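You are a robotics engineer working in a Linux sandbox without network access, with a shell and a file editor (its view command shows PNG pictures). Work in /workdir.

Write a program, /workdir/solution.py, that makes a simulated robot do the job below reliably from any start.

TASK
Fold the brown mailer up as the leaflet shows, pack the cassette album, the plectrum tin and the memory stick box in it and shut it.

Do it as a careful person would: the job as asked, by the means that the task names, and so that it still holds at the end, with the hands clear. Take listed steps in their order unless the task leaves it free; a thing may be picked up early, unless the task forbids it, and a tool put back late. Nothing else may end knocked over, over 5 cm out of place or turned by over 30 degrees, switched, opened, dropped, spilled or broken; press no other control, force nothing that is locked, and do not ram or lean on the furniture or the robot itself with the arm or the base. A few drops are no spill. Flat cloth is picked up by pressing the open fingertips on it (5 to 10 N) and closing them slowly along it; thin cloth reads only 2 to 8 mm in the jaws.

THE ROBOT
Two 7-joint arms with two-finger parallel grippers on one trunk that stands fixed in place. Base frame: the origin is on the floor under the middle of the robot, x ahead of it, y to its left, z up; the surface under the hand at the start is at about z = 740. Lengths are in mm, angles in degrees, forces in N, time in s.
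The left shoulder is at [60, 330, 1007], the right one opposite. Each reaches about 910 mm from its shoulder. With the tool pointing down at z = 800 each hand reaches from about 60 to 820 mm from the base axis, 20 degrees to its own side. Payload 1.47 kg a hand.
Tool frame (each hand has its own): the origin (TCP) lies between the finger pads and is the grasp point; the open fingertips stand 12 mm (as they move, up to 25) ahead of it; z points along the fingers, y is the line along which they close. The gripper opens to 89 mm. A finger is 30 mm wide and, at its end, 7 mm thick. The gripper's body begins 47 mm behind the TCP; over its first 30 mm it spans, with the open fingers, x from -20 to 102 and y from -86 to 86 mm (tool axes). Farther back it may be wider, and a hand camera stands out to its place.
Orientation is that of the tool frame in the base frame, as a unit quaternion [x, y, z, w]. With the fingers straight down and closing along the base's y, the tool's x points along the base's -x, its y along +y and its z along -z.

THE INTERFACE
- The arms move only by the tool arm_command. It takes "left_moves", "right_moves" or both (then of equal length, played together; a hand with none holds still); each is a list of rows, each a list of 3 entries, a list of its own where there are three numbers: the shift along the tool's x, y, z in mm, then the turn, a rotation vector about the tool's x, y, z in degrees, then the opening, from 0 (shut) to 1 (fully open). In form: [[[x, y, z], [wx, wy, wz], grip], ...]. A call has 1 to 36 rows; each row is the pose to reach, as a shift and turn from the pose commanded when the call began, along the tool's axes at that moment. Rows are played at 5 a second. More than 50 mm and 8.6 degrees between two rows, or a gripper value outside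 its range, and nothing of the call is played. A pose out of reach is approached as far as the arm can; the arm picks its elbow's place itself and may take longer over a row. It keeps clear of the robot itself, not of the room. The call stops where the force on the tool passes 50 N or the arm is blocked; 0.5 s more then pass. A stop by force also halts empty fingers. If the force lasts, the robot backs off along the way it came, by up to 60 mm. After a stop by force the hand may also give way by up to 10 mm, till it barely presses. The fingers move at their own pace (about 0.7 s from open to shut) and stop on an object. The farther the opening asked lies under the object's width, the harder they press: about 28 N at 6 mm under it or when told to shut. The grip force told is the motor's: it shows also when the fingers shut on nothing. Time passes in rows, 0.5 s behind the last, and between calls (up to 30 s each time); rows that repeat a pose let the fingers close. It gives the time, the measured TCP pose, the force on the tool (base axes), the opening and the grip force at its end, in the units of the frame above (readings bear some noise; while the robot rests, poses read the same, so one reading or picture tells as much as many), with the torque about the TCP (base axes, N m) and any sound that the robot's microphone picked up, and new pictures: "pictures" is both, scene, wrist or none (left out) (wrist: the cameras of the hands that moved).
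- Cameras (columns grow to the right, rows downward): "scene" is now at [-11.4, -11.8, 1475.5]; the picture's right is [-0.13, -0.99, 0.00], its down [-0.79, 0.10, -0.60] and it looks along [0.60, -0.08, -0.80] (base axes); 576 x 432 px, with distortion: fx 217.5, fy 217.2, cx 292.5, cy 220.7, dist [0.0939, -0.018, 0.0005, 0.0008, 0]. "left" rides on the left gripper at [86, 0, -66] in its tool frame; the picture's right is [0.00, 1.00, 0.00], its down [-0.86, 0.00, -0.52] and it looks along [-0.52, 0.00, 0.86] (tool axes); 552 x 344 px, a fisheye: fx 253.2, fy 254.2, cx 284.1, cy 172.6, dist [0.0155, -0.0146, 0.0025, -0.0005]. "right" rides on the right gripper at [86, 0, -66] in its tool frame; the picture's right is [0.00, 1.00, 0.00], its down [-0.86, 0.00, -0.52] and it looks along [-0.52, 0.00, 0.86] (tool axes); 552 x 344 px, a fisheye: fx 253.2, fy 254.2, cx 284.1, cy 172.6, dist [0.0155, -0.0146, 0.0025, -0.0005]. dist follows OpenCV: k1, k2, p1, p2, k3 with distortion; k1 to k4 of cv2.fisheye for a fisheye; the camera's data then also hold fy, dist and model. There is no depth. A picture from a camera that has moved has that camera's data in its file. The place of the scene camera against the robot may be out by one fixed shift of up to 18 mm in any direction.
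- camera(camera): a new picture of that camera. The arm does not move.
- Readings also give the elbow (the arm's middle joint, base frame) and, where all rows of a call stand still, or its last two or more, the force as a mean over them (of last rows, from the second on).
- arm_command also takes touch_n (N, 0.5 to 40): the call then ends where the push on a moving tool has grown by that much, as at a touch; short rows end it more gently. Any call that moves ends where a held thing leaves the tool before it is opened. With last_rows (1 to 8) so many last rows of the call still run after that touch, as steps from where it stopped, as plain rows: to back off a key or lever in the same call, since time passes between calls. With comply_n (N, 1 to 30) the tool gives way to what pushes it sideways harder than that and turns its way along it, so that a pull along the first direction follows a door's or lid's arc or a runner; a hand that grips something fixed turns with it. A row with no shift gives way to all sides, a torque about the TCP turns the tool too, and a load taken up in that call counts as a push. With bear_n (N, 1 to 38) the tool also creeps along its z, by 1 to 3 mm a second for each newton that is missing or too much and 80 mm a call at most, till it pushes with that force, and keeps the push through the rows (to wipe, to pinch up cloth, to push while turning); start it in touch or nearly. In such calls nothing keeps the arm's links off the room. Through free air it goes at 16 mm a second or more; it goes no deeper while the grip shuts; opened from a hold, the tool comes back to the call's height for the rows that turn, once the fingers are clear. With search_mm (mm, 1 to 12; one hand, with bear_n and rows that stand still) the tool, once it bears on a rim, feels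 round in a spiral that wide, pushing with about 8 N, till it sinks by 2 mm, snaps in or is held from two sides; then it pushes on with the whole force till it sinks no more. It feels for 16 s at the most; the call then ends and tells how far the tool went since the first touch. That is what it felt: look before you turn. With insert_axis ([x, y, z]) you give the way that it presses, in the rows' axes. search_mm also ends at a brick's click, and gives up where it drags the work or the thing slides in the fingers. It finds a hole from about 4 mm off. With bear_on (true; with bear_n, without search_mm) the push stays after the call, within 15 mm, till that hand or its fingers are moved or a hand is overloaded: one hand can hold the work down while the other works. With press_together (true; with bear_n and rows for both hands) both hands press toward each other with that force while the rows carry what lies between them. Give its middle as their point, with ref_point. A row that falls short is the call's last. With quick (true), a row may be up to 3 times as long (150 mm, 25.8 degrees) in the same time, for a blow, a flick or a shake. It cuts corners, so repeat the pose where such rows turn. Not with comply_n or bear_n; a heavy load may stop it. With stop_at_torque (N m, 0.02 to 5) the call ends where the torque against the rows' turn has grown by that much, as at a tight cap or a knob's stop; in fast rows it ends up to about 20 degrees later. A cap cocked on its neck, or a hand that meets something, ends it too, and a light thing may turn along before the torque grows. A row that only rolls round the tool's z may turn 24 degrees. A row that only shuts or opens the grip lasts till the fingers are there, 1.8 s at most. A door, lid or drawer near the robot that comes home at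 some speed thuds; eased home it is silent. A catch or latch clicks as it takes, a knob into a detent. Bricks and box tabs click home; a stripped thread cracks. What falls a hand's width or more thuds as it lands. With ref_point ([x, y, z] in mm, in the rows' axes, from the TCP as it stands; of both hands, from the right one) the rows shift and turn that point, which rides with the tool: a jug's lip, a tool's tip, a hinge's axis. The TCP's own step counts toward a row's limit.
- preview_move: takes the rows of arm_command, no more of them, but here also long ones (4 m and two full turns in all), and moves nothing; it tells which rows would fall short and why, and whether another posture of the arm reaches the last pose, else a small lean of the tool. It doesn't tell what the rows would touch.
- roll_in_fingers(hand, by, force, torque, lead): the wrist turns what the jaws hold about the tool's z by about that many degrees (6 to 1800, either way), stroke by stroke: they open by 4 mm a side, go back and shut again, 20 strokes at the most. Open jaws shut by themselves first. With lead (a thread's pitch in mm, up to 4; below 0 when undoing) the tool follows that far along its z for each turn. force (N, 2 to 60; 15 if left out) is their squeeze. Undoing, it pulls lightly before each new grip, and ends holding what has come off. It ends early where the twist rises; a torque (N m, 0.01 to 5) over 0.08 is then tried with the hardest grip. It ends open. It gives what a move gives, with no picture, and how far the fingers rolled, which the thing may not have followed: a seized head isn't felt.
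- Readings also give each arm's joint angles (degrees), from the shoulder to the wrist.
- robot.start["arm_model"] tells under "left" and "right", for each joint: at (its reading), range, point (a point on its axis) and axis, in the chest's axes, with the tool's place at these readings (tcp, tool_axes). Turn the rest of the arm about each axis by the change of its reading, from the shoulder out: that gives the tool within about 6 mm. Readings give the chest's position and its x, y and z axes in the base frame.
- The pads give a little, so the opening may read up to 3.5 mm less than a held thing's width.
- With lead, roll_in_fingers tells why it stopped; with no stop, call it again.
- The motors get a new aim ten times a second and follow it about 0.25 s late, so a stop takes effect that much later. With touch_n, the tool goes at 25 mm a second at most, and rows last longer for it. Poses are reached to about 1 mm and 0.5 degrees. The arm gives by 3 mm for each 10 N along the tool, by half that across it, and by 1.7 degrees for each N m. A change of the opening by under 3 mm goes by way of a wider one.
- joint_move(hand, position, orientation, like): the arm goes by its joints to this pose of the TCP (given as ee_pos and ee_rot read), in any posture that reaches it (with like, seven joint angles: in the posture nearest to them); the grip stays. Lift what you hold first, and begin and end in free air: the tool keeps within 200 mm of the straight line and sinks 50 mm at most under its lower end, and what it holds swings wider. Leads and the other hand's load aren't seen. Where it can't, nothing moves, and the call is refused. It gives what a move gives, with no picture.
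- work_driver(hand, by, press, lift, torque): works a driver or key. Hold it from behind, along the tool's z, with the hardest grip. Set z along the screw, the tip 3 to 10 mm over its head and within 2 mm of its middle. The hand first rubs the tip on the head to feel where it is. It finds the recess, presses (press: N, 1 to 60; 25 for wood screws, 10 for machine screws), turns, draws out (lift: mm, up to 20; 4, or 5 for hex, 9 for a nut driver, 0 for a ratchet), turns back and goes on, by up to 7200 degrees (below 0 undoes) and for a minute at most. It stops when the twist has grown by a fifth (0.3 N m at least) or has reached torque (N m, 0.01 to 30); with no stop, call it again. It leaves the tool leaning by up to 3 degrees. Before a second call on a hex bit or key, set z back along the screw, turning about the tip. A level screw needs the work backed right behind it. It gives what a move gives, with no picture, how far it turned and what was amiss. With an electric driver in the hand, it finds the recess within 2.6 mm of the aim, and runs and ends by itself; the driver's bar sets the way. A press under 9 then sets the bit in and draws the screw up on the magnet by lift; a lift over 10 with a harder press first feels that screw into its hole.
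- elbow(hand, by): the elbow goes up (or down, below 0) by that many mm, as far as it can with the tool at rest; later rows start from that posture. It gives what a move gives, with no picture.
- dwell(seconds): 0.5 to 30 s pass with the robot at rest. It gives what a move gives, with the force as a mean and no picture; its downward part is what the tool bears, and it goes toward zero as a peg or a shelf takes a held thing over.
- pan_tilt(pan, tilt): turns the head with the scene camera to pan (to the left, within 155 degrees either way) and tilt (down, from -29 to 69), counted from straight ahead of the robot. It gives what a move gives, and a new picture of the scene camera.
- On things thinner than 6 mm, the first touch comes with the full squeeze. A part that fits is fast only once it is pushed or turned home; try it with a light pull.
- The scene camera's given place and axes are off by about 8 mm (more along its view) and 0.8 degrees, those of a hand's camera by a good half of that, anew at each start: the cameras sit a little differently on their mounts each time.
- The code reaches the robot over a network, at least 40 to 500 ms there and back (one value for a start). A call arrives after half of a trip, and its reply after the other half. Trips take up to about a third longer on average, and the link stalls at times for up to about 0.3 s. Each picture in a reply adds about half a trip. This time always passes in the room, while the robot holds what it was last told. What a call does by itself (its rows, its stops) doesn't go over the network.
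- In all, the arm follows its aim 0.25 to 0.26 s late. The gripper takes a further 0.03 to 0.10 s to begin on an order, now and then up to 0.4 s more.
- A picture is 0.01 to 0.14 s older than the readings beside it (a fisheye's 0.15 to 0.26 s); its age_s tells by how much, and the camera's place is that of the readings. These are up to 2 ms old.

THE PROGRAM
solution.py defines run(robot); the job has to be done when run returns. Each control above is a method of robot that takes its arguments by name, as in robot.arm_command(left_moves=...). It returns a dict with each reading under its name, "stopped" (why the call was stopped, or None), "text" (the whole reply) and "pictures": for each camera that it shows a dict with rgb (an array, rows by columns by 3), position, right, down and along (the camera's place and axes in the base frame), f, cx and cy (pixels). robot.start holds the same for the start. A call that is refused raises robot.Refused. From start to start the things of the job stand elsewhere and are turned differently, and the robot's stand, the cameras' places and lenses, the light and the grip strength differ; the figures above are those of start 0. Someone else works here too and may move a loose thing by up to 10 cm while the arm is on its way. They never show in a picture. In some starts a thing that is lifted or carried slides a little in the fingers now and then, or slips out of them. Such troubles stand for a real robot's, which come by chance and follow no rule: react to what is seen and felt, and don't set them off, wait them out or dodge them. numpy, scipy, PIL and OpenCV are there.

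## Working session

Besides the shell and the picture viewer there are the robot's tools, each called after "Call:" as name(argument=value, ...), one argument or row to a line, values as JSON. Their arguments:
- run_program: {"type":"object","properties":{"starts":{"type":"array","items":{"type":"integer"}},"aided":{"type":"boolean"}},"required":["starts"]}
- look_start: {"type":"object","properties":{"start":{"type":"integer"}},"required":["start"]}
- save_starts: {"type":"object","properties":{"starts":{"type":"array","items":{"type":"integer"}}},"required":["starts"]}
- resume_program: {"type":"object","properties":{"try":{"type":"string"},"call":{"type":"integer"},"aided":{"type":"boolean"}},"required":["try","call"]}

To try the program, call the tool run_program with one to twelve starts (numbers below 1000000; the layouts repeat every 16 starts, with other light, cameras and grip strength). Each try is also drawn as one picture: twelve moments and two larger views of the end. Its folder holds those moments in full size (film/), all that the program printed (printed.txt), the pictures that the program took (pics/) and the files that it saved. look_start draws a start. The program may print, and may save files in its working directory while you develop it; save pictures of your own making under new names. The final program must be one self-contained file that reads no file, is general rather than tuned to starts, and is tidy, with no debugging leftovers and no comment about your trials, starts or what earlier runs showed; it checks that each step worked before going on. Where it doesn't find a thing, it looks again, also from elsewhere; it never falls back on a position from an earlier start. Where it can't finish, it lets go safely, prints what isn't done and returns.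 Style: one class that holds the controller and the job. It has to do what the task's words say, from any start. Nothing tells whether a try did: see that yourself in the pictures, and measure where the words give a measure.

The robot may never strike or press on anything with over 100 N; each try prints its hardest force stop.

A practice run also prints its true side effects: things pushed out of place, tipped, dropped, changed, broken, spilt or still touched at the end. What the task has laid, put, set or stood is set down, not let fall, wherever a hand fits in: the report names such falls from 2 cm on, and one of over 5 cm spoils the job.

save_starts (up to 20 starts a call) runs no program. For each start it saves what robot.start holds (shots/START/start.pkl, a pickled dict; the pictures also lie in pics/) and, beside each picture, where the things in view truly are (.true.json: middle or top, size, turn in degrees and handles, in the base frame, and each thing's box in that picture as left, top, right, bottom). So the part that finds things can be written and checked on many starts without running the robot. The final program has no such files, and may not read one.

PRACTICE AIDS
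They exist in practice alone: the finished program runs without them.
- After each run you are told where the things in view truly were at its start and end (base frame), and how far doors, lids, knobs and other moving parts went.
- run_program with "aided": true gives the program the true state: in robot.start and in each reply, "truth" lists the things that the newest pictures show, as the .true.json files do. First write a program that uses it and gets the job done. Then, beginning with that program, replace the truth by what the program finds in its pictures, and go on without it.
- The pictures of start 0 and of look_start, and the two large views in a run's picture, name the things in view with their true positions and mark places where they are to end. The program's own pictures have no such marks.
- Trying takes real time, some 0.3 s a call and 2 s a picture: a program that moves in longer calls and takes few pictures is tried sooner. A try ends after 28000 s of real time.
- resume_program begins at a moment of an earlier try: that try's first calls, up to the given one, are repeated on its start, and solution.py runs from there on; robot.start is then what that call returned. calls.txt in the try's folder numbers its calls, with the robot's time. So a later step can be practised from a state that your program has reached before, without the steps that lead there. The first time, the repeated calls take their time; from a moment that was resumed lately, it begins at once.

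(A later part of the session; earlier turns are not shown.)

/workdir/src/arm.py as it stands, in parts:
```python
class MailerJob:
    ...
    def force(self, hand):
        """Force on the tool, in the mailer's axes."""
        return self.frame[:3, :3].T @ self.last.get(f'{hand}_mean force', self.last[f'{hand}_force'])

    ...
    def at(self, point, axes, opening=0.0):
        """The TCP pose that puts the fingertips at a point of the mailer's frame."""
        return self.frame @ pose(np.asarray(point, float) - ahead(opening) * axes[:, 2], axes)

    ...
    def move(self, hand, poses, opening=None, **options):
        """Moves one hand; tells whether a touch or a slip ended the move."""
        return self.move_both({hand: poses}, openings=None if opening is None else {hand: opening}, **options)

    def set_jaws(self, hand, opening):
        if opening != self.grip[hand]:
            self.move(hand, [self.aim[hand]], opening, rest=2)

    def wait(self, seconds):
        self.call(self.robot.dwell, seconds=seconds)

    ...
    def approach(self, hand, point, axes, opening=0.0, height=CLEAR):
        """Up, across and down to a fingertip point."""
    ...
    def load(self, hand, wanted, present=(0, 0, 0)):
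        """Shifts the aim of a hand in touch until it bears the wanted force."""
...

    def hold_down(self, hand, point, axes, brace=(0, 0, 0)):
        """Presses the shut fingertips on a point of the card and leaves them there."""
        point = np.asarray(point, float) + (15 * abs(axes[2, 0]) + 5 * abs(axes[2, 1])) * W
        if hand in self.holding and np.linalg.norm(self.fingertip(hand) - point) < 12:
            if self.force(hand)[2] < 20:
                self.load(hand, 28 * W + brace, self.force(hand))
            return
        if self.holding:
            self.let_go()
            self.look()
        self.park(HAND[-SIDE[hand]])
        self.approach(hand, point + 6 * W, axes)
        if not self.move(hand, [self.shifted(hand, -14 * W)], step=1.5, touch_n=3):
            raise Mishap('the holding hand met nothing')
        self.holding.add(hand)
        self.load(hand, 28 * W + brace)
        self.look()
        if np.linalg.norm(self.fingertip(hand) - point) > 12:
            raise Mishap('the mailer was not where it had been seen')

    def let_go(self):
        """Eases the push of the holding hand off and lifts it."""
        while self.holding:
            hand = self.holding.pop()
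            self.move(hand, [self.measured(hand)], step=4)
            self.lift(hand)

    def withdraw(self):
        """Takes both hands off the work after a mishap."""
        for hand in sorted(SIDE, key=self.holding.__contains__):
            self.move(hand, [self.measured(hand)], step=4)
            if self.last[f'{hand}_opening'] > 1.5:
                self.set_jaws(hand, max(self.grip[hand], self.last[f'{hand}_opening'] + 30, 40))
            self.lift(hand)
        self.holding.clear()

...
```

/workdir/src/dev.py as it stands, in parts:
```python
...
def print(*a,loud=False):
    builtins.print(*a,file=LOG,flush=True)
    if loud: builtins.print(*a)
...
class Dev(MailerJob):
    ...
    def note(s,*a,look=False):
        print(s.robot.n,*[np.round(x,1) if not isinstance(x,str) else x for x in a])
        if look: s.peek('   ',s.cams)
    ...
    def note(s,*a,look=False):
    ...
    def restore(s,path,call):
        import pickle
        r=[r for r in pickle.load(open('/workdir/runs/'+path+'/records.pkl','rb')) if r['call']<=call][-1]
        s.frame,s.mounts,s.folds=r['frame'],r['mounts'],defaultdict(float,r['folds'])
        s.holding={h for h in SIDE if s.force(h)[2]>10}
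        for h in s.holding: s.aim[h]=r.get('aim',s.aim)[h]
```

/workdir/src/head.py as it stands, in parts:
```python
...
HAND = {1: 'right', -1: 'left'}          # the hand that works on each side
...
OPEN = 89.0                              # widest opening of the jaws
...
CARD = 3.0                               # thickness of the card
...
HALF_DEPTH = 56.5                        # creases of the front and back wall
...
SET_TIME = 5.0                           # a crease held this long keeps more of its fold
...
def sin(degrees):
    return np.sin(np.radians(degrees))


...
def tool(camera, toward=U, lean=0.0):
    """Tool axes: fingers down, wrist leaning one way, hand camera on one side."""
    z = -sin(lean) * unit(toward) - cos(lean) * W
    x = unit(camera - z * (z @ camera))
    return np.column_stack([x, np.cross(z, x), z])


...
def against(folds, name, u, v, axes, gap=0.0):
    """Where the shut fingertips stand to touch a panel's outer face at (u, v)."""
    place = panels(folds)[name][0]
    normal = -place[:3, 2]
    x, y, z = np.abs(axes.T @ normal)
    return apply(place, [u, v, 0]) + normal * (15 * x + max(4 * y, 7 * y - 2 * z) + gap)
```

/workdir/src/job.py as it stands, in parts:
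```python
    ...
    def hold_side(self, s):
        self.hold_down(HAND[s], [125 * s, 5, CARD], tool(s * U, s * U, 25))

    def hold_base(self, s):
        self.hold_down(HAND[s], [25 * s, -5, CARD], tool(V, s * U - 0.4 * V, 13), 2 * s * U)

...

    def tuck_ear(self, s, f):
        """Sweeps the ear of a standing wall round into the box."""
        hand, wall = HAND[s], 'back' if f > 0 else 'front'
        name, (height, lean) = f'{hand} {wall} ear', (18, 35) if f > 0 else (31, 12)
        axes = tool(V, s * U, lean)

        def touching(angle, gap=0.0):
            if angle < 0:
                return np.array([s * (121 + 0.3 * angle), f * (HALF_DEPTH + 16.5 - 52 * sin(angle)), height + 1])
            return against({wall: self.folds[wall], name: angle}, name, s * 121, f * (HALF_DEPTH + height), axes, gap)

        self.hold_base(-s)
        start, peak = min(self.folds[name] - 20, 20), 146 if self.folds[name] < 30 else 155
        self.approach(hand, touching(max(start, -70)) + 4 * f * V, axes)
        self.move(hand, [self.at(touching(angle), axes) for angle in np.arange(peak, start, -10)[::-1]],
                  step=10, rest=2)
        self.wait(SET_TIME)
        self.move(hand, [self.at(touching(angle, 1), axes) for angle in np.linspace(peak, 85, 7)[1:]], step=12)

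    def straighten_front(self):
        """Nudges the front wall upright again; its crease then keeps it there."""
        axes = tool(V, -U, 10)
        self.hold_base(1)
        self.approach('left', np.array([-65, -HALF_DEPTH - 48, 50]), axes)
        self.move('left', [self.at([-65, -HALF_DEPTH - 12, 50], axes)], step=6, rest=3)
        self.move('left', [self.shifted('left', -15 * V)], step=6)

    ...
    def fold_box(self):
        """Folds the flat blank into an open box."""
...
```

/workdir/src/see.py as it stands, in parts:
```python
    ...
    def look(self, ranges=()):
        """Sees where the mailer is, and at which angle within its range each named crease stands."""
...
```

```bash
cd /workdir; cat src/see.py src/place.py
```

```text
    # ---------------------------------------------------------------- seeing

    def view(self, camera):
        """A new picture, with the camera's place corrected as far as it is known."""
        return self.prepared(camera, self.robot.camera(camera=camera)['pictures'][camera])

    def prepared(self, camera, picture):
        rgb = picture['rgb'].astype(np.float32)
        told = pose(picture['position'], np.column_stack([picture[axis] for axis in ('right', 'down', 'along')]))
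        return self.corrected({**picture, 'camera': camera, 'rgb': rgb, 'told': told,
                               'brown': brownness(rgb), 'light': np.log(rgb[..., 0] + 15)}, self.mounts[camera])

    @staticmethod
    def corrected(view, mount):
        turn = Rotation.from_rotvec(mount[3:], degrees=True).as_matrix()
        return {**view, 'place': view['told'] @ pose(mount[:3], turn)}

    def from_above(self, view, image):
        """One of a picture's images as a map of the table's plane."""
        return sample(view[image], project(view, np.dstack([MAP, np.full(MAP.shape[:2], self.frame[2, 3])])))

    def search(self, view, turns):
        """Finds the mailer's place roughly, trying it turned by these angles; tells how well it fits."""
        brown = np.nan_to_num(np.clip(self.from_above(view, 'brown') * 2 - 0.5, 0, 1))
        eye, best = view['place'][:3, 3], (-1, None)
        reach = int(480 / CELL)
        brown = cv2.copyMakeBorder(brown, *[reach] * 4, cv2.BORDER_CONSTANT)
        for turn in turns:
            frame = self.frame @ pose(0 * W, rot(W, turn))
            shape = np.zeros((2 * reach + 1,) * 2, np.uint8)
            for place, outline in panels(self.folds).values():
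                corners = apply(frame @ place, np.c_[outline, [MID] * len(outline)])
                shadow = eye + (corners - eye) * ((frame[2, 3] - eye[2]) / (corners[:, 2:] - eye[2]))
                cv2.fillPoly(shape, [np.int32(np.round((shadow - frame[:3, 3])[:, 1::-1] / CELL + reach))], 1)
            around = cv2.dilate(shape, np.ones((9, 9))) - shape
            scores = cv2.matchTemplate(brown, np.float32(shape / shape.sum() - around / around.sum()), cv2.TM_CCORR)
            if scores.max() > best[0]:
                frame[:2, 3] = MAP[np.unravel_index(scores.argmax(), scores.shape)]
                best = scores.max(), frame
        self.frame = best[1]
        return best[0]

    def edges(self, view, folds, names=None):
        """Points of the card's edges that a camera should see, against the room or against other card."""
        found = panels(folds)
        placed = [(self.frame @ place, outline) for place, outline in found.values()]
        eye, parts = view['place'][:3, 3], []
        for index, (name, (place, outline)) in enumerate(zip(found, placed)):
            if names is None or name in names:
                flat, out = rim(outline, 6, 2)
                points = apply(place, np.c_[flat, [MID] * len(flat)])
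                out = out @ place[:3, :2].T
                across = np.cross(np.cross(out, place[:3, 2]), points - eye)
                across *= np.sign((across * out).sum(1, keepdims=True)) / np.linalg.norm(across, axis=1, keepdims=True)
                face = MID + MID * np.sign(across @ place[:3, 2])
                parts.append((np.full(len(flat), index), np.c_[flat, face], apply(place, np.c_[flat, face]), across))
        owner, flat, points, across = map(np.concatenate, zip(*parts))
        pixel = np.linalg.norm(points - eye, axis=1, keepdims=True) / view['f'] * across
        inside, outside, beyond = (first_hit(placed, eye, points + step * pixel) for step in (-2.5, 1, 3))
        normals = np.array([place[:3, 2] for place, _ in placed])
        free = (outside < 0) & (beyond < 0)
        upon = (outside >= 0) & (outside == beyond) & (np.abs((normals[owner] * normals[outside]).sum(1)) < 0.85)
        keep = (inside == owner) & (free | upon)
        pixels = project(view, points[keep])
        normal = project(view, (points + pixel)[keep]) - pixels
        return {'owner': owner[keep], 'flat': flat[keep], 'free': free[keep], 'pixels': pixels,
                'normal': normal / np.linalg.norm(normal, axis=1, keepdims=True)}

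    @staticmethod
    def contrast(view, edges, reach):
        """How like each edge the picture looks, at steps of half a pixel across it."""
        steps = np.arange(-reach - 1.5, reach + 1.6, 0.5)
        line = edges['pixels'][:, None] + steps[:, None] * edges['normal'][:, None]
        along = edges['normal'][:, None, ::-1] * [1, -1]
        brown, light = (sum(sample(view[image], line + side * along) for side in (-1, 0, 1)) / 3
                        for image in ('brown', 'light'))
        against_room = (brown[:, 1:-5] - brown[:, 5:-1]) * (brown[:, :-6] > 0.45)
        against_card = np.abs(light[:, 1:-5] - light[:, 5:-1]) * (np.minimum(brown[:, :-6], brown[:, 6:]) > 0.5)
        against_room, against_card = np.nan_to_num([against_room, against_card])
        return np.where((edges['free'] & (against_room.max(1) > 0.2))[:, None], against_room, against_card)

    def matches(self, view, reach):
        """The edges that are found within some pixels of their places, moved to where they are found."""
        edges = self.edges(view, self.folds)
        if not len(edges['owner']):
            return {**edges, 'weight': np.zeros(0), 'miss': np.zeros(0)}
        contrast = self.contrast(view, edges, reach)
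        steps = np.arange(-reach, reach + 0.1, 0.5)
        peak = (contrast * np.exp(-(steps / reach) ** 2)).argmax(1)
        near = np.abs(steps - steps[peak, None]) <= 1
        strength = contrast[np.arange(len(peak)), peak]
        share = np.maximum(contrast - 0.6 * strength[:, None], 0) * near + 1e-9
        miss = share @ steps / share.sum(1)
        weight = np.clip(strength / 0.15 - 0.7, 0, 1) * np.where(edges['free'], 1, 0.5) * (np.abs(steps[peak]) < reach)
        return {**edges, 'pixels': edges['pixels'] + miss[:, None] * edges['normal'], 'weight': weight, 'miss': miss}

    def fit(self, views, names=(), cameras=(), reaches=(5, 3, 2)):
        """Refines the mailer's place, the named folds and the named cameras' mounts on the pictures' edges."""
        expected = np.r_[self.frame[:2, 3], heading(self.frame), [self.folds.get(name, 0) for name in names],
                         np.zeros(6 * len(cameras))]
        spread = np.r_[50, 50, 20, [8] * len(names), np.ravel([MOUNT_ERROR[camera] for camera in cameras])]
        values = np.r_[expected[:3 + len(names)], np.ravel([self.mounts[camera] for camera in cameras])]

        def adopt(values):
            self.frame = level(*values[:3], self.frame[2, 3])
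            self.folds.update(zip(names, values[3:]))
            self.mounts.update(zip(cameras, values[3 + len(names):].reshape(-1, 6)))
            return [self.corrected(view, self.mounts[view['camera']]) for view in views]

        def misses(values):
            seen, result = adopt(values), []
            places = self.frame @ np.array([place for place, _ in panels(self.folds).values()])
            for view, edges in zip(seen, found):
                own = places[edges['owner']]
                points = np.einsum('nij,nj->ni', own[:, :3, :3], edges['flat']) + own[:, :3, 3]
                result.append(((project(view, points) - edges['pixels']) * edges['normal']).sum(1) * edges['weight'])
            return np.r_[np.concatenate(result), (values - expected) / spread]

        for reach in reaches:
            found = [self.matches(view, reach) for view in adopt(values)]
            values = least_squares(misses, values, loss='cauchy', f_scale=reach / 4, x_scale='jac', max_nfev=8).x
        return [self.matches(view, 2) for view in adopt(values)]

    def agreement(self, views, folds):
        """How many of the edges that these folds would show are in the pictures, less those that are not."""
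        worths = []
        for view in views:
            edges = self.edges(view, folds)
            if len(edges['owner']):
                found = (self.contrast(view, edges, 2) * np.exp(-(np.arange(-2, 2.1, 0.5) / 2.5) ** 2)).max(1)
                worth = np.where(edges['free'], np.clip(found / 0.3, 0, 1) - 0.5, np.clip(found / 0.15, 0, 1) - 0.3)
                a, b = cKDTree(edges['pixels']).query_pairs(2.5, output_type='ndarray').T
                twins = ((edges['owner'][a] != edges['owner'][b])
                         & (np.abs((edges['normal'][a] * edges['normal'][b]).sum(1)) > 0.9))
                worth[np.union1d(a[twins], b[twins])] /= 2
                worths.append(worth[sample(view['light'], edges['pixels'][None])[0] > DARK])
        return np.concatenate(worths + [np.zeros(1)])

    def look(self, ranges=()):
        """Sees where the mailer is, and at which angle within its range each named crease stands."""
        ranges = dict(ranges)
        free = [hand for hand in SIDE if hand not in self.holding]
        for hand in free:
            self.park(hand)
        views = [self.view(camera) for camera in ['scene', *free]]
        best = self.interpret(views, ranges)
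        if best[0] < 0.15:
            self.search(views[0], range(-32, 33, 4))
            best = max(best, self.interpret(views, ranges), key=lambda found: found[0])
        quality, self.frame, self.folds = best
        self.note('look', quality, ranges)
        if quality < 0:
            raise Mishap('the mailer does not look as it should')

    def interpret(self, views, ranges):
        """Fits the mailer's place and folds to pictures; gives how well, the place and the folds."""
        self.fit(views, reaches=(9, 5, 3))
        for name, (low, high) in ranges.items():
            self.folds[name] = max(np.arange(low, high + 1, 3.5),
                                   key=lambda angle: self.agreement(views, {**self.folds, name: angle}).sum())
        self.fit(views, list(ranges))
        return self.agreement(views, self.folds).mean(), self.frame.copy(), self.folds.copy()

    # ------------------------------------------------------------- the table

    def footprint(self, view, margin):
        """The cells of the table's map that the mailer covers or hides."""
        eye, cells = view['place'][:3, 3], np.zeros(MAP.shape[:2], np.uint8)
        for place, outline in panels(self.folds).values():
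            corners = apply(self.frame @ place, np.c_[outline, [MID] * len(outline)])
            shadow = eye + (corners - eye) * ((self.frame[2, 3] - eye[2]) / (corners[:, 2:] - eye[2]))
            cv2.fillPoly(cells, [np.int32(np.round((shadow[:, :2] - MAP[0, 0])[:, ::-1] / CELL))], 1)
        return cv2.distanceTransform(1 - cells, cv2.DIST_L2, 5) * CELL <= margin

    def bare_table(self, view):
        """Maps of the bare table top and of the mailer on it."""
        shade = np.log(cv2.blur(np.nan_to_num(self.from_above(view, 'rgb')), (2, 2)) + 8)
        mailer = self.footprint(view, 14)
        ring = self.footprint(view, 50) & ~mailer
        shade -= np.median(shade[ring], axis=0)
        light = shade.mean(-1)
        even = cv2.morphologyEx(light, cv2.MORPH_GRADIENT, np.ones((3, 3))) < 0.16
        like = np.uint8(even & (np.ptp(shade, axis=-1) < 0.3) & ~mailer)
        labels = cv2.connectedComponents(cv2.morphologyEx(like, cv2.MORPH_OPEN, np.ones((2, 2))), connectivity=4)[1]
        parts = [label for label, count in enumerate(np.bincount(labels[ring]))
                 if label and count > 100 and abs(np.median(light[labels == label])) < 0.35]
        return np.isin(labels, parts), mailer

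    def plan_slide(self, view):
        """A free way for the blank to a place within easy reach that leaves room for the hands."""
        bare, mailer = self.bare_table(view)
        top = cv2.fillConvexPoly(np.zeros(bare.shape, np.uint8), cv2.convexHull(cv2.findNonZero(np.uint8(bare))), 1)
        before = cv2.dilate(np.uint8((np.cumsum(top, axis=0) == 0) & top.any(0)), np.ones((5, 1))) > 0
        things = cv2.morphologyEx(np.uint8(~(bare | mailer | before)), cv2.MORPH_OPEN, np.ones((5, 5)))
        labels = cv2.connectedComponents(things)[1]
        things = cv2.erode(things * (np.bincount(labels.ravel())[labels] > 70), np.ones((3, 3)))
        room, support = (cv2.distanceTransform(each, cv2.DIST_L2, 5) * CELL for each in (1 - things, top))
        start = np.array([26, 22, 25])
        grid = np.moveaxis(np.indices(2 * start + 1), 0, -1) - start
        places = grid * [10, 10, 3] + [*self.frame[:2, 3], heading(self.frame)]
        middles, turns = places[..., :2] @ [1, 1j] - MAP[0, 0] @ [1, 1j], np.exp(1j * np.radians(places[..., 2]))

        def least(distances, points):
            found = np.full(turns.shape, np.inf)
            for point in np.array(points) @ [1, 1j]:
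                cells = np.round((middles + turns * point) / CELL)
                found = np.minimum(found, distances[np.clip(cells.real.astype(int), 0, len(MAP) - 1),
                                                    np.clip(cells.imag.astype(int), 0, MAP.shape[1] - 1)])
            return found

        around = least(room, np.vstack([rim(outline, 25)[0] for _, outline in panels({}).values()]))
        fingers = least(room, [(s * u, v) for s in HAND for u, v in ((275, -15), (275, 5), (175, 194), (20, -160))])
        held = least(support, panels({})['base'][1])
        free = (around >= min(around[tuple(start)] - 1, 10)) & (held >= min(held[tuple(start)] - 5, 20))
        steps = np.where(grid.any(-1), np.inf, 0)
        for count in range(1, 45):
            steps[binary_dilation(steps < count, np.ones((3, 3, 3))) & free & (steps > count)] = count
        cost = (((places - [430, 0, -88]) / [35, 80, 14]) ** 2).sum(-1) + steps / 50
        cost += np.maximum(0, 25 - np.minimum(around, fingers)) ** 2 / 20 + np.maximum(0, 40 - held) ** 2 / 150
        way = [grid.reshape(-1, 3)[cost.argmin()]]
        while way[-1].any():
            near = (np.abs(grid - way[-1]).max(-1) == 1) & (steps < steps[tuple(way[-1] + start)])
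            way.append(min(grid[near], key=np.linalg.norm))
        self.note('place', places[tuple(start)], places[tuple(way[0] + start)], cost.min(), len(way))
        self.debug = things, top
        return [places[tuple(each + start)] for each in way[::-1]], cost[tuple(start)] - cost.min()

    def slide_blank(self, way):
        """Presses a hand on each side of the blank, so learns the table's height, and slides it."""
        for s, hand in HAND.items():
            self.approach(hand, np.array([125.0 * s, 0, 30]), tool(V))
            if not self.move(hand, [self.shifted(hand, -60 * W)], step=2, touch_n=3):
                raise Mishap('the fingers did not meet the blank')
        for hand in SIDE:
            self.load(hand, 10 * W, self.force(hand))
        self.frame[2, 3] += np.mean([self.fingertip(hand)[2] for hand in SIDE]) - CARD
        self.note('height', self.frame[2, 3], self.fingertip('left'), self.fingertip('right'))
        frames = [level(*each, self.frame[2, 3]) for each in way]
        self.move_both({hand: [frame @ np.linalg.inv(self.frame) @ self.aim[hand] for frame in frames]
                        for hand in SIDE}, step=2, rest=3)
        self.note('slid', self.force('left'), self.force('right'))
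        self.frame = frames[-1]
        tips = [apply(self.frame, self.fingertip(hand)) for hand in SIDE]
        self.move_both({hand: [self.measured(hand), self.shifted(hand, 40 * W)] for hand in SIDE}, step=8)
        return tips

    def calibrate(self):
        """Looks at the flat blank from several sides, and so learns how the cameras sit on their mounts."""
        views = []
        for s, hand in HAND.items():
            self.park(HAND[-s])
            for point, camera in (([50 * s, 70, 210], V), ([20 * s, 90, 250], -s * U)):
                self.lift(hand)
                self.fly(hand, self.within_reach(hand, self.at(point, tool(camera))))
                views.append(self.view(hand))
            self.park(hand)
        views += [self.view(camera) for camera in MOUNT_ERROR]
        self.fit(views, cameras=tuple(MOUNT_ERROR), reaches=(14, 10, 6, 4, 3, 2))

    def survey(self, turns):
        """Takes both hands out of the way and finds the blank in a picture of the whole table."""
        for hand in SIDE:
            self.park(hand, 400)
        view = self.view('scene')
        if self.search(view, turns) < 0.4:
            raise Mishap('the mailer is not to be seen')
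        self.fit([view])
        return view

    def place_blank(self):
        """Finds the blank, slides it to where both hands reach all of it, and calibrates the cameras on it."""
        view, felt = self.survey(range(-180, 180, 4)), False
        for _ in range(4):
            way, gain = self.plan_slide(view)
            if felt and gain < 1:
                break
            tips = self.slide_blank(way)
            view = self.survey(range(-40, 41, 4))
            placed = [(self.frame @ place, outline) for place, outline in panels({}).values()]
            if not felt and (first_hit(placed, self.frame[:3, 3] + 1e4 * W, np.array(tips)) >= 0).all():
                felt = True
                self.calibrate()
                view = self.survey([0])
        if not felt:
            raise Mishap("the table's height could not be felt")
        self.look()
```

```bash
cd /workdir; cat src/lid.py src/dev.py; cat x5.py; cat mk.sh; ls runs | tail -8; ls runs/069_start12 runs/069_start12/film
```

```text
    # --------------------------------------------------------------- closing

    def on_lid(self, lid, flap, name, point):
        """Where a point of the lid or of its flap lies for these fold angles."""
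        return apply(panels({'back': 90, 'lid': lid, 'flap': flap})[name][0], point)

    def hold_box(self):
        """Holds the box down by the outer edge of its left wall, clear of the wings' way."""
        self.hold_down('left', [-96, -10, WALL - 1], tool(-U, -U, 27), -5 * U)

    def raise_lid(self, by=52):
        """Pinches a wing and swings the lid up by it."""
        start = self.folds['lid']

        def pinch(turn, u=76.5, opening=3):
            axes = tool(V, -V, turn - 10)
            centre = self.on_lid(start + turn, 0, 'lid', [u, 193, 43])
            return self.frame @ pose(centre, axes)

        axes = tool(V, -V, -10)
        self.approach('right', self.on_lid(start, 0, 'lid', [76, 193, 43]) + 24 * axes[:, 2], axes, 40, 250)
        self.move('right', [pinch(0)], 0, step=2, rest=6)
        self.note('pinch', self.last['right_opening'], self.force('right'))
        self.move('right', [pinch(turn) for turn in np.linspace(0, by, 14)[1:]], rest=4)
        self.note('raised', self.force('right'), self.force('left'), look=True)
        self.set_jaws('right', 40)
        back = -self.frame[:3, :3].T @ self.aim['right'][:3, 2]
        self.move('right', [self.shifted('right', 70 * back), self.shifted('right', 70 * back + 50 * U + 30 * W)])
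        self.note('off', look=True)

    def bend_flap(self, peak=113):
        """Pinches the flap and carries it back, so that it folds against the lid."""
        def pinch(lid, flap):
            return self.at(self.on_lid(lid, flap, 'flap', [-5, 241.5 + 40, MID]), tool(U, -V, lid + flap), 3)

        start = self.folds['lid']
        tip = self.on_lid(start, 0, 'flap', [-5, 311.5, MID])
        self.approach('right', tip - 25 * W - 5 * V, tool(U), 80, 300)
        self.move('right', [pinch(-5, 0)], step=8)
        self.move('right', [pinch(-5, 0)], 0, rest=6)
        self.note('pinch', self.last['right_opening'], self.force('right'), look=True)
        self.move('right', [pinch(*pair) for pair in np.linspace((-5, 0), (-40, 55), 12)[1:]], rest=3)
        self.note('half', self.force('right'), self.force('left'), look=True)
        self.move('right', [pinch(*pair) for pair in np.linspace((-40, 55), (-78, peak), 12)[1:]], rest=3)
        self.note('peak', self.force('right'), self.force('left'), look=True)
        self.move('right', [pinch(*pair) for pair in np.linspace((-78, peak), (-20, 60), 14)[1:]], rest=3)
        self.note('back', self.force('right'), self.force('left'), look=True)
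        self.set_jaws('right', 40)
        back = -self.frame[:3, :3].T @ self.aim['right'][:3, 2]
        self.move('right', [self.shifted('right', 55 * back)])
        self.note('off', look=True)

    def shut_lid(self, opening=66):
        """Leads the flap into the box with one finger and presses the lid home with the other."""
        def straddle(lid, flap):
            axes = tool(U, -V, np.interp(lid, [20, 60], [0, 22]))
            rearward = axes[:, 1] * np.sign(axes[1, 1])
            along, across = (54, 7) if lid + flap < 90 else (47, 0)
            contact = self.on_lid(lid, flap, 'flap', [-10, 241.5 + along, 0])
            return self.at(contact + (across + opening / 2) * rearward, axes, opening)

        start, rest = -34, 56
        self.lift('right', 280)
        self.fly('right', self.frame @ pose([-10, 120, 310], tool(U)))
        self.move('right', [straddle(start - 8, rest)], opening, step=15, rest=2)
        self.note('behind', self.force('right'), look=True)
        for a, b in ((start - 8, 10), (10, 30), (30, 45), (45, 53), (53, 60)):
            self.move('right', [straddle(lid, np.interp(lid, [start, 10, 45], [rest, rest + 10, 112]))
                                for lid in np.linspace(a, b, 12)[1:]], step=8, rest=3)
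            self.note(b, self.force('right'), self.fingertip('right'), look=True)
        self.move('right', [self.shifted('right', -22 * V)], step=3, rest=3)
        self.note('forward', self.force('right'), self.fingertip('right'), look=True)
        drop = self.fingertip('right')[2] + opening / 2 * sin(22) - (WALL + CARD + 1)
        self.move('right', [self.shifted('right', -drop * W)], step=3, rest=4)
        self.note('down', self.force('right'), self.fingertip('right'), look=True)
        self.load('right', 10 * W, self.force('right'))
        self.wait(2 * SET_TIME)
        self.note('pressed', self.force('right'), self.fingertip('right'), look=True)
        self.let_go('right')

import builtins
LOG=open('log.txt','w')
def print(*a,loud=False):
    builtins.print(*a,file=LOG,flush=True)
    if loud: builtins.print(*a)
np.set_printoptions(precision=1,suppress=True,linewidth=200)
NAMES={'front wall':'front','back wall':'back','tuck flap':'flap','lid flap':'flap'}
class Spy:
    v=False
    def __init__(s,r): s.r=r; s.n=0; s.start=r.start; s.Refused=r.Refused
    def __getattr__(s,k):
        f=getattr(s.r,k)
        def g(**kw):
            s.n+=1; r=f(**kw)
            if Spy.v and 'left_force' in r: print('   .',s.n,k,'+'.join(a[:1] for a in kw if 'moves' in a) or kw.get('hand','')[:1],'L',np.array(r['left_force']),np.array(r['left_ee_pos']),'R',np.array(r['right_force']))
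            for l in r.get('text','').split('\n'):
                if 'out of reach' in l or 'fell short' in l or 'click' in l or 'thud' in l or 'sound' in l: print('  !',s.n,l[:150])
            return r
        return g
class Dev(MailerJob):
    cams=('scene',); piv=()
    def __init__(s,robot):
        super().__init__(Spy(robot)); s.truth={}; s.take(robot.start)
        for h in SIDE:
            o=robot.start[h+'_opening']; s.grip[h]=0.0 if o<5 else OPEN if o>87 else o
    def take(s,r):
        s.fresh={t['name'].replace('brown mailer ',''):t for t in r.get('truth',[]) or []}
        for t in r.get('truth',[]) or []: s.truth[t['name'].replace('brown mailer ','')]=t
    def true_folds(s):
        f={}
        for k,t in s.truth.items():
            if 'now' not in t: continue
            k=NAMES.get(k,k).replace('lid wing','wing').replace('outer wall','outer')
            if 'inner wall' in k or 'wall top' in k: f[k+' x']=t['now']; k=k.split()[0]+' roll'; f[k]=f.get(k,0)+t['now']
            else: f[k]=t['now']
        return f
    def peek(s,tag='',cams=('scene',)):
        old=s.true_folds()
        P={}
        for c in cams:
            s.take(s.robot.camera(camera=c))
            P.update({k:apply(np.linalg.inv(s.frame),s.fresh[k]['pivot'])[1:].round() for k in s.piv if k in s.fresh})
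        if P: print('      ',P)
        m=s.truth['brown mailer']; f=s.true_folds()
        print(s.robot.n,tag,'t=%.0f'%s.last['t'],m['centre'],m['yaw'],m['tilt'],{''.join(w[0] for w in k.split()):round(v,1) for k,v in sorted(f.items()) if abs(v-old.get(k,0))>0.5})
    def locate(s,tag='',cams=('scene',)):
        s.peek(tag,cams); m=s.truth['brown mailer']; s.folds=s.true_folds()
        yaw=m['yaw']
        s.frame=pose([*m['centre'][:2],740],rot(W,yaw))
    def note(s,*a,look=False):
        print(s.robot.n,*[np.round(x,1) if not isinstance(x,str) else x for x in a])
        if look: s.peek('   ',s.cams)
    records=[]
    def view(s,camera):
        r=s.robot.camera(camera=camera); s.take(r)
        s.shots.append((camera,r['pictures'][camera],r.get('truth'))); return s.prepared(camera,r['pictures'][camera])
    shots=[]; base=0
    def record(s,tag):
        import pickle
        s.records.append(dict(tag=tag,shots=s.shots,frame=s.frame.copy(),mounts=dict(s.mounts),folds=dict(s.folds),call=s.robot.n+s.base,aim=dict(s.aim))); s.shots=[]
        pickle.dump(s.records,open('records.pkl','wb'))
    def err(s,tag):
        m=s.truth['brown mailer']; print(s.robot.n,tag,'t=%.0f'%s.last['t'],'err',np.r_[s.frame[:2,3]-m['centre'][:2],heading(s.frame)-m['yaw']])
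    def tlook(s,tag,park=True):
        if park:
            for h in SIDE: s.park(h)
        old=s.true_folds()
        for c in MOUNT_ERROR: s.view(c)
        s.record(tag); m=s.truth['brown mailer']; f=s.folds=s.true_folds()
        print(s.robot.n,tag,'t=%.0f'%s.last['t'],m['centre'],m['yaw'],m['tilt'],{''.join(w[0] for w in k.split())+k[-1]*(k=='flap'):round(v,1) for k,v in sorted(f.items()) if abs(v-old.get(k,0))>1 and k[-1]!='x'})
        s.frame=level(*m['centre'][:2],m['yaw'],s.frame[2,3])
    def note(s,*a,look=False):
        if a[0]=='look':
            s.record('look'); s.records[-1]['ranges']=a[2]; m=s.truth['brown mailer']
            T=s.truth; s.truth={t['name'].replace('brown mailer ',''):t for _,_,L in s.records[-1]['shots'] for t in L or []}; f=s.true_folds(); s.truth=T
            if not a[2] and a[1]>0.25 and np.abs(np.r_[s.frame[:2,3]-m['centre'][:2],heading(s.frame)-m['yaw']]).max()<1.8: return
            print(s.robot.n,'LOOK t=%.0f q=%.2f'%(s.last['t'],a[1]),np.r_[s.frame[:2,3],heading(s.frame)],'err',np.r_[s.frame[:2,3]-m['centre'][:2],heading(s.frame)-m['yaw']],'tilt %d'%m['tilt'] if m['tilt'] else '',
                  ' '.join('%s=%.0f%s'%(''.join(w[0] for w in k.split())+k[-1]*(k=='flap'),s.folds[k],'(%.0f)'%f[k] if k in f else '') for k in a[2]))
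            return
        if a[0] in s.quiet: return
        print(s.robot.n,*[np.round(x,1) if not isinstance(x,str) else x for x in a])
    quiet=('before','a','b','open','off','nudge','held','half','back','behind')
    def restore(s,path,call):
        import pickle
        r=[r for r in pickle.load(open('/workdir/runs/'+path+'/records.pkl','rb')) if r['call']<=call][-1]
        s.frame,s.mounts,s.folds=r['frame'],r['mounts'],defaultdict(float,r['folds'])
        s.holding={h for h in SIDE if s.force(h)[2]>10}
        for h in s.holding: s.aim[h]=r.get('aim',s.aim)[h]
def run(robot):
    j=Dev(robot)
    try:
        j.place_blank(); j.err('placed')
        j.fold_box(); j.let_go(); j.look({'lid':(-120,-40)})
    except Mishap as e: print(j.robot.n,e,loud=True)
#!/bin/sh
cat src/head.py src/optics.py src/arm.py src/see.py src/place.py src/job.py src/pack.py src/lid.py src/dev.py "$@" > solution.py; python3 -m py_compile solution.py
065_start7
066_start12
067_start10
067_start12
067_start7
068_start15
069_start12
069_start7
runs/069_start12:
calls.txt
film
film.png
log.txt
pics
printed.txt
records.pkl
solution.py

runs/069_start12/film:
00_0s.png
01_42s.png
02_78s.png
03_117s.png
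04_159s.png
05_224s.png
06_277s.png
07_369s.png
08_426s.png
09_489s.png
10_544s.png
11_610s.png
```

```bash
cd /workdir; cat runs/069_start12/log.txt; echo; sed -n 180,240p runs/069_start12/calls.txt | cut -c1-200
```

```text
3 place [ 328.   107.4 -116.6] [368.   37.4 -83.6] 3.7 12
15 height 739.7 [-125.1   -0.     3. ] [125.8  -0.6   3. ]
18 slid [-4.  -4.4 14.3] [-0.7 -5.3 12.7]
41 place [370.7  51.7 -91.5] [380.7  61.7 -79.5] 3.2 5
46 placed t=110 err [-0.1 -0.3 -0.5]
60 pry -9.2 [ 9.7 -0.6  2.6] [158.4 194.8   0.4]
61 top [ 8.8 -0.8  5.8] [142.1 196.7  42.2]
66 peak [-0.1 -0.1  0.8] [ 40.8 194.4  18.6]
71 LOOK t=174 q=0.35 [371.   51.3 -91. ] err [-0.   0.3 -0. ]  rw=91(96)
92 pry -9.6 [-11.5  -2.    2.2] [-158.4  194.1    0.4]
93 top [-3.7  0.8  2.1] [-136.7  193.9   40.2]
98 peak [-0.2 -0.4  0.8] [-39.9 192.6  17.8]
103 LOOK t=250 q=0.37 [371.9  50.5 -91.4] err [ 0.9 -1.5 -0.4]  lw=96(97)
122 pry -6.3 [  3.3 -11.    7.1] [  20.7 -146.4    0.3]
123 top [  4.2 -13.4   6.5] [  20.9 -130.    47. ]
128 LOOK t=303 q=0.37 [371.4  51.7 -91.2] err [-0.6  0.7 -0.2]  f=13(15)
150 peak [-2.2  1.5  7.1] [-77.6   8.7  41.9]
158 LOOK t=369 q=0.31 [370.5  50.5 -91.1] err [-0.5 -0.5 -0.1]  b=80(81) l=-90(-89) fp=4 rbe=-38(-36) lbe=-37
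182 peak [-0.9 -0.4 11. ] [-30.5 -23.   32.8]
187 LOOK t=438 q=0.39 [371.5  51.4 -90.6] err [-0.5  0.4  0.4]  f=89(88) rfe=-12 lfe=-12(-12)
210 LOOK t=489 q=0.26 [389.1  64.9 -75.4] err [ 0.1  1.9 -0.4]  f=107(107) rfe=3(2)
224 LOOK t=519 q=0.20 [389.   64.9 -75.5] err [-0.   1.9 -0.5]  
234 LOOK t=543 q=0.26 [407.2  92.2 -55. ] err [ 0.2  1.2 -0. ]  f=98(99) rfe=2(2)
249 LOOK t=579 q=0.20 [405.9  91.2 -55. ] err [-0.1  1.2  0. ]  
turning the right front ear in: an arm was stopped: stopped in row 4 (left hand): the force on the tool passed its limit at 50 N (the readings are from after the stop); the commanded pose is now the measured one
264 LOOK t=609 q=0.39 [415.3 117.2 -33. ] err [ 0.3  0.2 -0. ]  f=88 rfe=1(2)
264 turning the right front ear in did not work

180 424.2 s arm_command
181 425.9 s arm_command
182 431.7 s dwell
183 434.0 s arm_command
184 435.9 s arm_command
185 438.1 s joint_move
186 438.3 s camera
187 438.7 s camera
188 448.0 s arm_command
189 450.7 s arm_command
190 452.4 s joint_move
191 452.7 s camera
192 453.0 s camera
193 453.3 s camera
194 456.7 s joint_move
195 458.6 s arm_command
196 460.5 s arm_command
197 462.6 s arm_command
198 465.1 s arm_command
199 465.3 s camera
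200 465.7 s camera
201 469.0 s joint_move
202 470.8 s arm_command
203 472.5 s arm_command
204 477.4 s arm_command
205 483.2 s dwell
206 485.1 s arm_command
207 486.9 s arm_command
208 489.1 s joint_move
209 489.3 s camera
210 489.7 s camera
211 498.6 s arm_command
212 500.5 s arm_command
213 502.2 s joint_move
214 504.5 s joint_move
215 504.8 s camera
216 505.1 s camera
217 505.4 s camera
218 510.2 s joint_move
219 512.9 s arm_command
220 514.6 s arm_command
221 516.6 s arm_command
222 519.1 s arm_command
223 519.3 s camera
224 519.7 s camera
225 523.2 s joint_move
226 524.9 s arm_command
227 526.6 s arm_command
228 531.4 s arm_command
229 537.1 s dwell
230 539.0 s arm_command
231 541.0 s arm_command
232 543.4 s joint_move
233 543.6 s camera
234 543.9 s camera
235 557.9 s arm_command
236 559.9 s arm_command
237 561.8 s joint_move
238 564.2 s joint_move
239 564.4 s camera
240 564.8 s camera
```

View /workdir/runs/069_start12/film.png

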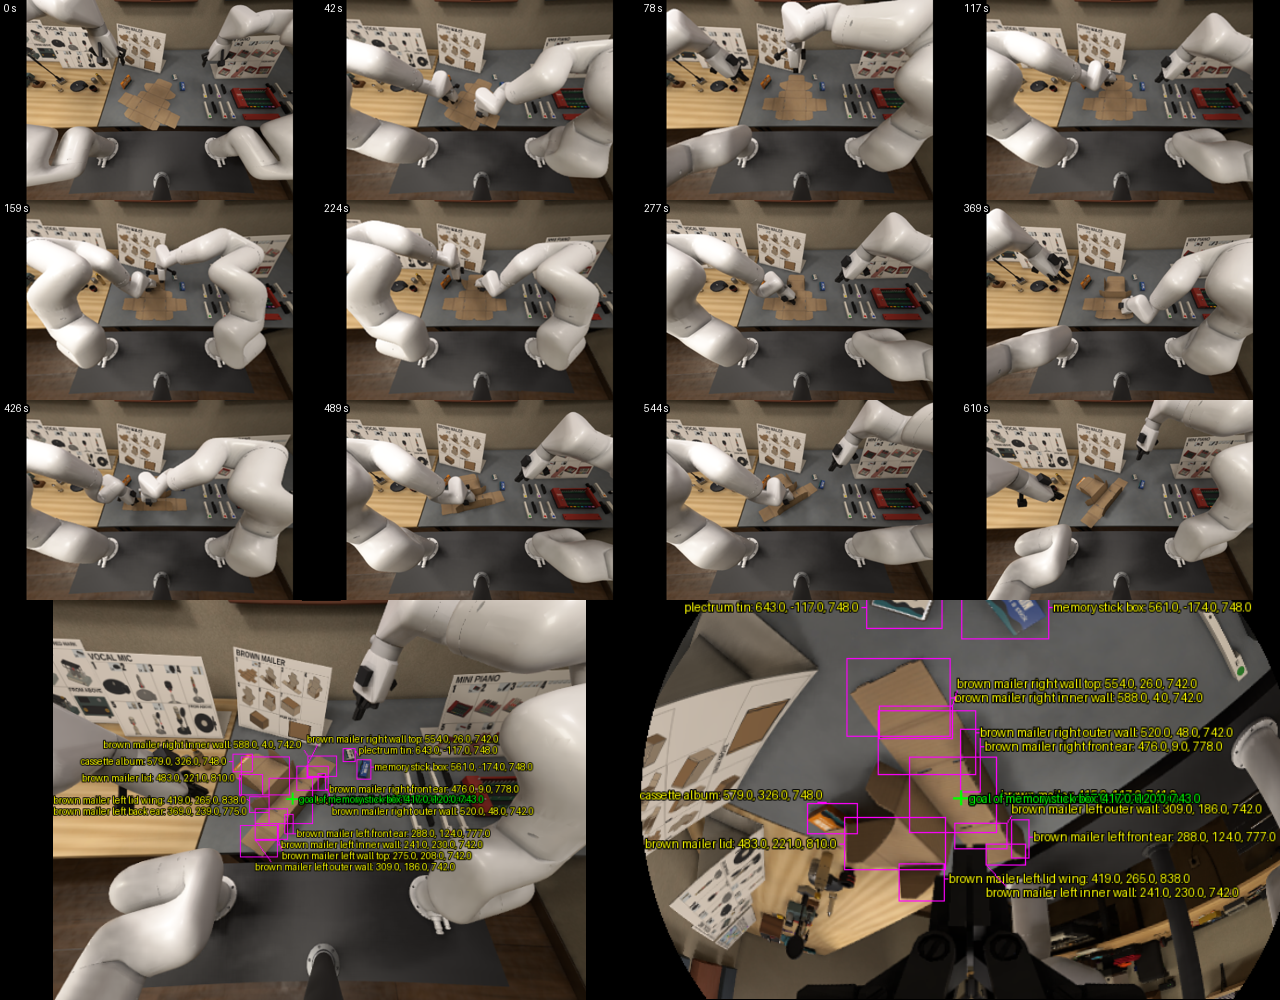

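```bash
cd /workdir; cat > o9.py <<'E'
import pickle,sys,numpy as np
from PIL import Image
R=pickle.load(open(f'runs/{sys.argv[1]}/records.pkl','rb'))
ims=[]
for r in R:
    if r['call'] in map(int,sys.argv[2:]):
        T={t['name'].replace('brown mailer ',''):t for _,_,L in r['shots'] for t in L or []}
        print(r['call'],{k:round(t['now'],1) for k,t in T.items() if 'now' in t},T['brown mailer'].get('tilt'))
        for c,p,_ in r['shots'][-3:]:
            if c!='scene': ims.append(np.array(p['rgb']))
Image.fromarray(np.vstack([np.hstack((ims+[0*ims[0]])[i:i+2]) for i in range(0,len(ims),2)])).save('v/a.png')
E
python3 o9.py 069_start12 187 210 234 264; cat runs/069_start7/log.txt | tail -22; cat runs/067_start12/log.txt | tail -8
```

```text
187 {'left outer wall': -0.1, 'left wall top': 1.2, 'left front ear': -12.2, 'left inner wall': -0.1, 'left back ear': -36.3, 'back wall': 80.6, 'front wall': 87.9, 'left lid wing': 89.4, 'lid': -88.5, 'tuck flap': 0.0, 'right lid wing': 94.8} 0
210 {'front wall': 107.3, 'back wall': 80.7, 'left front ear': -12.2, 'left outer wall': 0.6, 'left back ear': -36.3, 'right front ear': 1.5, 'lid': -87.4, 'left wall top': 1.1, 'right outer wall': 0.0, 'right back ear': -36.1, 'left lid wing': 89.4} 0
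234 {'front wall': 98.8, 'back wall': 80.4, 'left front ear': -12.2, 'left outer wall': 0.6, 'left back ear': -36.1, 'right front ear': 1.7, 'right outer wall': 0.0, 'left wall top': 1.0, 'lid': -87.1, 'right back ear': -36.1, 'left lid wing': 89.4} 0
264 {'left lid wing': 89.4, 'left back ear': -35.3, 'right front ear': 1.6, 'left inner wall': -0.1, 'left wall top': 0.7, 'right inner wall': -0.1, 'left front ear': -12.1, 'left outer wall': 0.0, 'right wall top': 0.9, 'lid': -86.1, 'right outer wall': 0.0} 0
143 LOOK t=331 q=0.33 [483.1  83.5 -74.1] err [ 0.1 -0.5 -0.1]  lw=94(97)
162 pry -6.3 [ 1.7 -9.4  3.7] [  20.9 -146.     0.6]
163 top [  2.7 -15.4   7.4] [  20.6 -131.1   45.6]
168 LOOK t=381 q=0.35 [482.   83.4 -74.1] err [-1.  -0.6 -0.1]  f=15(14)
190 peak [-4.1 -0.6  8.4] [-77.3   7.4  41.8]
197 LOOK t=441 q=0.29 [482.   84.  -74.2] err [-1.   0.  -0.2]  b=80(80) l=-88(-87) fp=5 rbe=-36(-35) lbe=-37
220 peak [-0.7 -0.8 10.5] [-29.5 -21.8  32.6]
225 LOOK t=502 q=0.39 [488.4  85.1 -72.4] err [0.4 0.1 0.6]  f=88(87) rfe=-10 lfe=-9(-9)
249 LOOK t=551 q=0.25 [498.7 102.4 -56.8] err [-0.3  0.4  0.2]  f=108(108) rfe=2(1)
turning the right front ear in: an arm was stopped: stopped in row 18 (left hand): the force on the tool passed its limit at 50 N (the readings are from after the stop); the commanded pose is now the measured one
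262 LOOK t=576 q=0.38 [497.9 132.8 -30.9] err [-0.1 -0.2  0.1]  f=87 rfe=14(15)
271 LOOK t=608 q=0.16 [497.3 133.2 -31. ] err [-0.7  0.2 -0. ]  
281 LOOK t=631 q=0.13 [496.9 135.2 -28.8] err [-2.1  0.2  0.2]  f=74(75) rfe=80(83)
turning the right back ear in: a place is out of the reach of the right arm
288 LOOK t=647 q=0.37 [498. 136. -29.] err [-0.  1. -0.]  b=83 rbe=-33
296 LOOK t=666 q=0.15 [498.1 135.5 -29. ] err [-0.9  0.5 -0. ]  
turning the right back ear in: a place is out of the reach of the right arm
303 LOOK t=676 q=0.37 [497.8 136.  -29. ] err [-0.2  1.  -0. ]  b=83 rbe=-33
311 LOOK t=695 q=0.14 [497.9 135.1 -29. ] err [-1.1  0.1  0. ]  
turning the right back ear in: a place is out of the reach of the right arm
318 LOOK t=705 q=0.37 [498.  136.2 -29.1] err [-1.   0.2 -0.1]  b=82 rbe=-33
318 turning the right back ear in did not work
207 peak [-3.4  0.4  7.6] [-77.1   9.6  41.6]
215 LOOK t=487 q=0.31 [378.6  59.4 -88.6] err [-0.4 -0.6 -0.6]  b=80(81) l=-92(-90) fp=6 rbe=-38(-36) lbe=-37
238 peak [-0.6 -0.6 11.2] [-22.3 -21.7  32.4]
243 LOOK t=554 q=0.39 [382.6  60.7 -87.3] err [-0.4  1.7 -0.3]  f=88(88) rfe=-11 lfe=-10(-11)
253 LOOK t=584 q=0.36 [400.2  62.5 -81.1] err [-0.8  1.5 -0.1]  f=88(88) rfe=1
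263 LOOK t=616 q=0.35 [422.6  67.3 -72.9] err [-0.4  1.3  0.1]  f=88(88) rfe=-0
273 LOOK t=646 q=0.35 [441.2  72.4 -65.8] err [-0.8  0.4  0.2]  f=88(88) rfe=0
273 turning the right front ear in did not work
```

View /workdir/v/a.png

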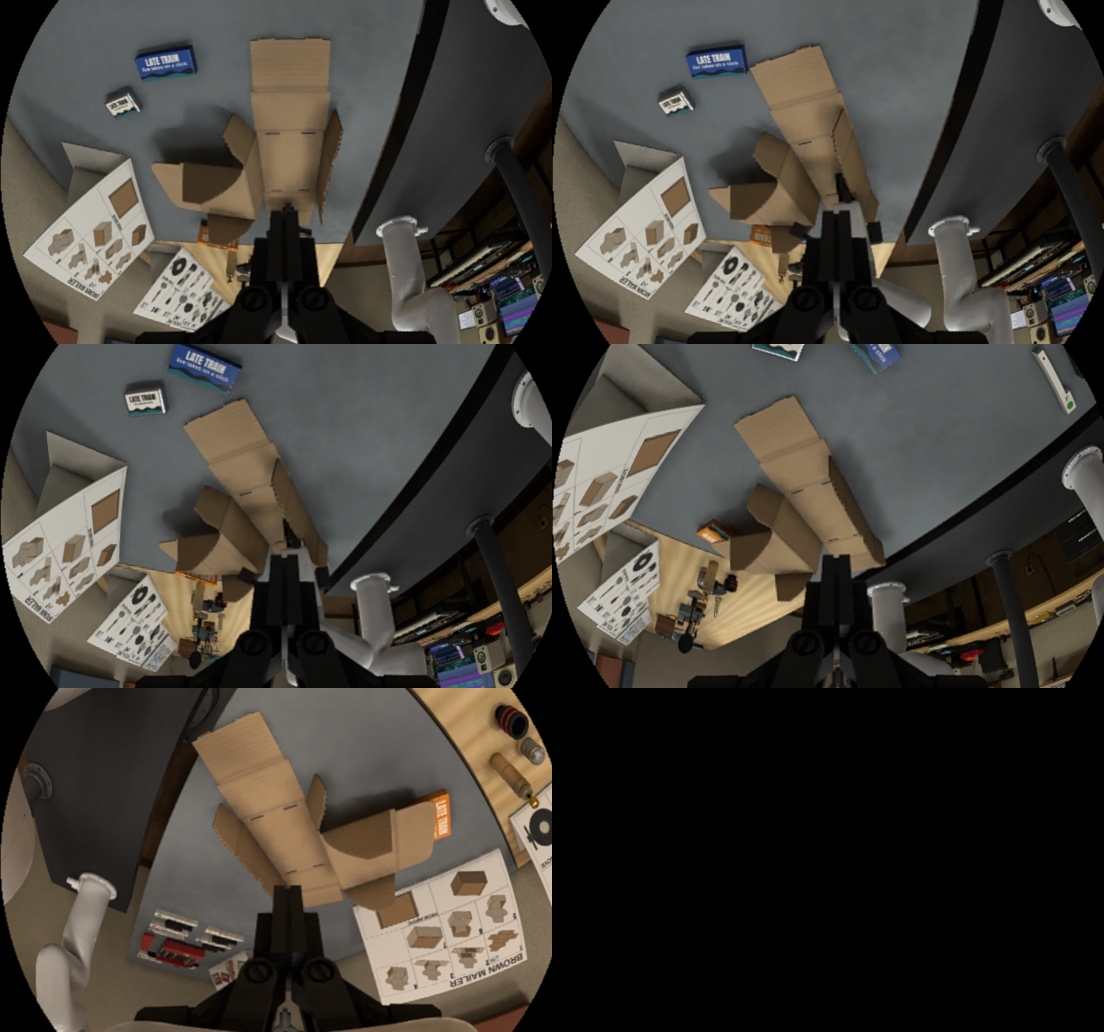

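```bash
cd /workdir; python3 - <<'E'
import re
p='src/arm.py'; s=open(p).read()
s=s.replace('''    def hold_down(self, hand, point, axes, brace=(0, 0, 0)):
        """Presses the shut fingertips on a point of the card and leaves them there."""''','''    def hold_down(self, hand, point, axes, brace=(0, 0, 0), opening=0.0):
        """Presses the fingertips on a point of the card and leaves them there."""''')
s=s.replace("self.approach(hand, point + 6 * W, axes)\n","self.approach(hand, point + 6 * W, axes, opening)\n")
s=s.replace("self.set_jaws(hand, max(self.grip[hand], self.last[f'{hand}_opening'] + 30, 40))","self.set_jaws(hand, np.clip(self.last[f'{hand}_opening'] + 30, 40, OPEN))")
open(p,'w').write(s)
p='src/job.py'; s=open(p).read()
s=s.replace('''        self.hold_down(HAND[s], [125 * s, 5, CARD], tool(s * U, s * U, 25))''','''        """Holds the mailer by a flat side wall, with the fingers apart so that it cannot turn."""
        self.hold_down(HAND[s], [140 * s, 0, CARD], tool(s * U, s * U, 25), opening=76)''')
a=s.index("    def tuck_ear"); b=s.index("    def straighten_front")
s=s[:a]+'''    def tuck_ear(self, s, f):
        """Sweeps the ear of a standing wall round into the box.

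        The push begins low down: a higher one would tip the wall and wedge the ear.
        """
        hand, wall = HAND[s], 'back' if f > 0 else 'front'
        name, (top, lean) = f'{hand} {wall} ear', (18, 35) if f > 0 else (31, 14)
        axes = tool(V, s * U, lean)

        def touching(angle, gap=0.0):
            height = np.interp(angle, [45, 85], [6.5 + 7 * sin(lean), top])
            if angle < 0:
                return np.array([s * (125 + 0.3 * angle), f * (HALF_DEPTH + 16.5 - 52 * sin(angle)), height + 1])
            return against({wall: self.folds[wall], name: angle}, name, s * np.interp(angle, [45, 85], [125, 121]),
                           f * (HALF_DEPTH + height), axes, gap)

        self.hold_side(-s)
        start, peak = min(self.folds[name] - 20, 20), 146 if self.folds[name] < 30 else 155
        self.approach(hand, touching(max(start, -70)) + 4 * f * V, axes)
        self.move(hand, [self.at(touching(angle), axes) for angle in np.arange(peak, start, -10)[::-1]],
                  step=10, rest=2)
        self.wait(SET_TIME)
        self.note('peak', self.force(hand), self.force(HAND[-s]), self.last[f'{HAND[-s]}_opening'])
        self.move(hand, [self.at(touching(angle, 1), axes) for angle in np.linspace(peak, 85, 7)[1:]], step=12)

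'''+s[b:]
s=s.replace('''        self.hold_base(1)
        self.approach('left', np.array([-65''','''        self.hold_side(1)
        self.approach('left', np.array([-65''').replace('''        self.hold_base(1)
        self.swing_back''','''        self.hold_side(1)
        self.swing_back''')
open(p,'w').write(s)
E
cat > x6.py <<'E'
def run(robot):
    j=Dev(robot)
    src=('069_start12',187) if robot.start['t']<460 else ('069_start7',225)
    j.restore(*src); j.base=src[1]
    j.let_go()
    try:
        j.fold_box(); j.let_go(); j.look({'lid':(-120,-40)})
    except Mishap as e: print(j.robot.n,e,loud=True)
E
./mk.sh x6.py
```

```text
(no output)
```

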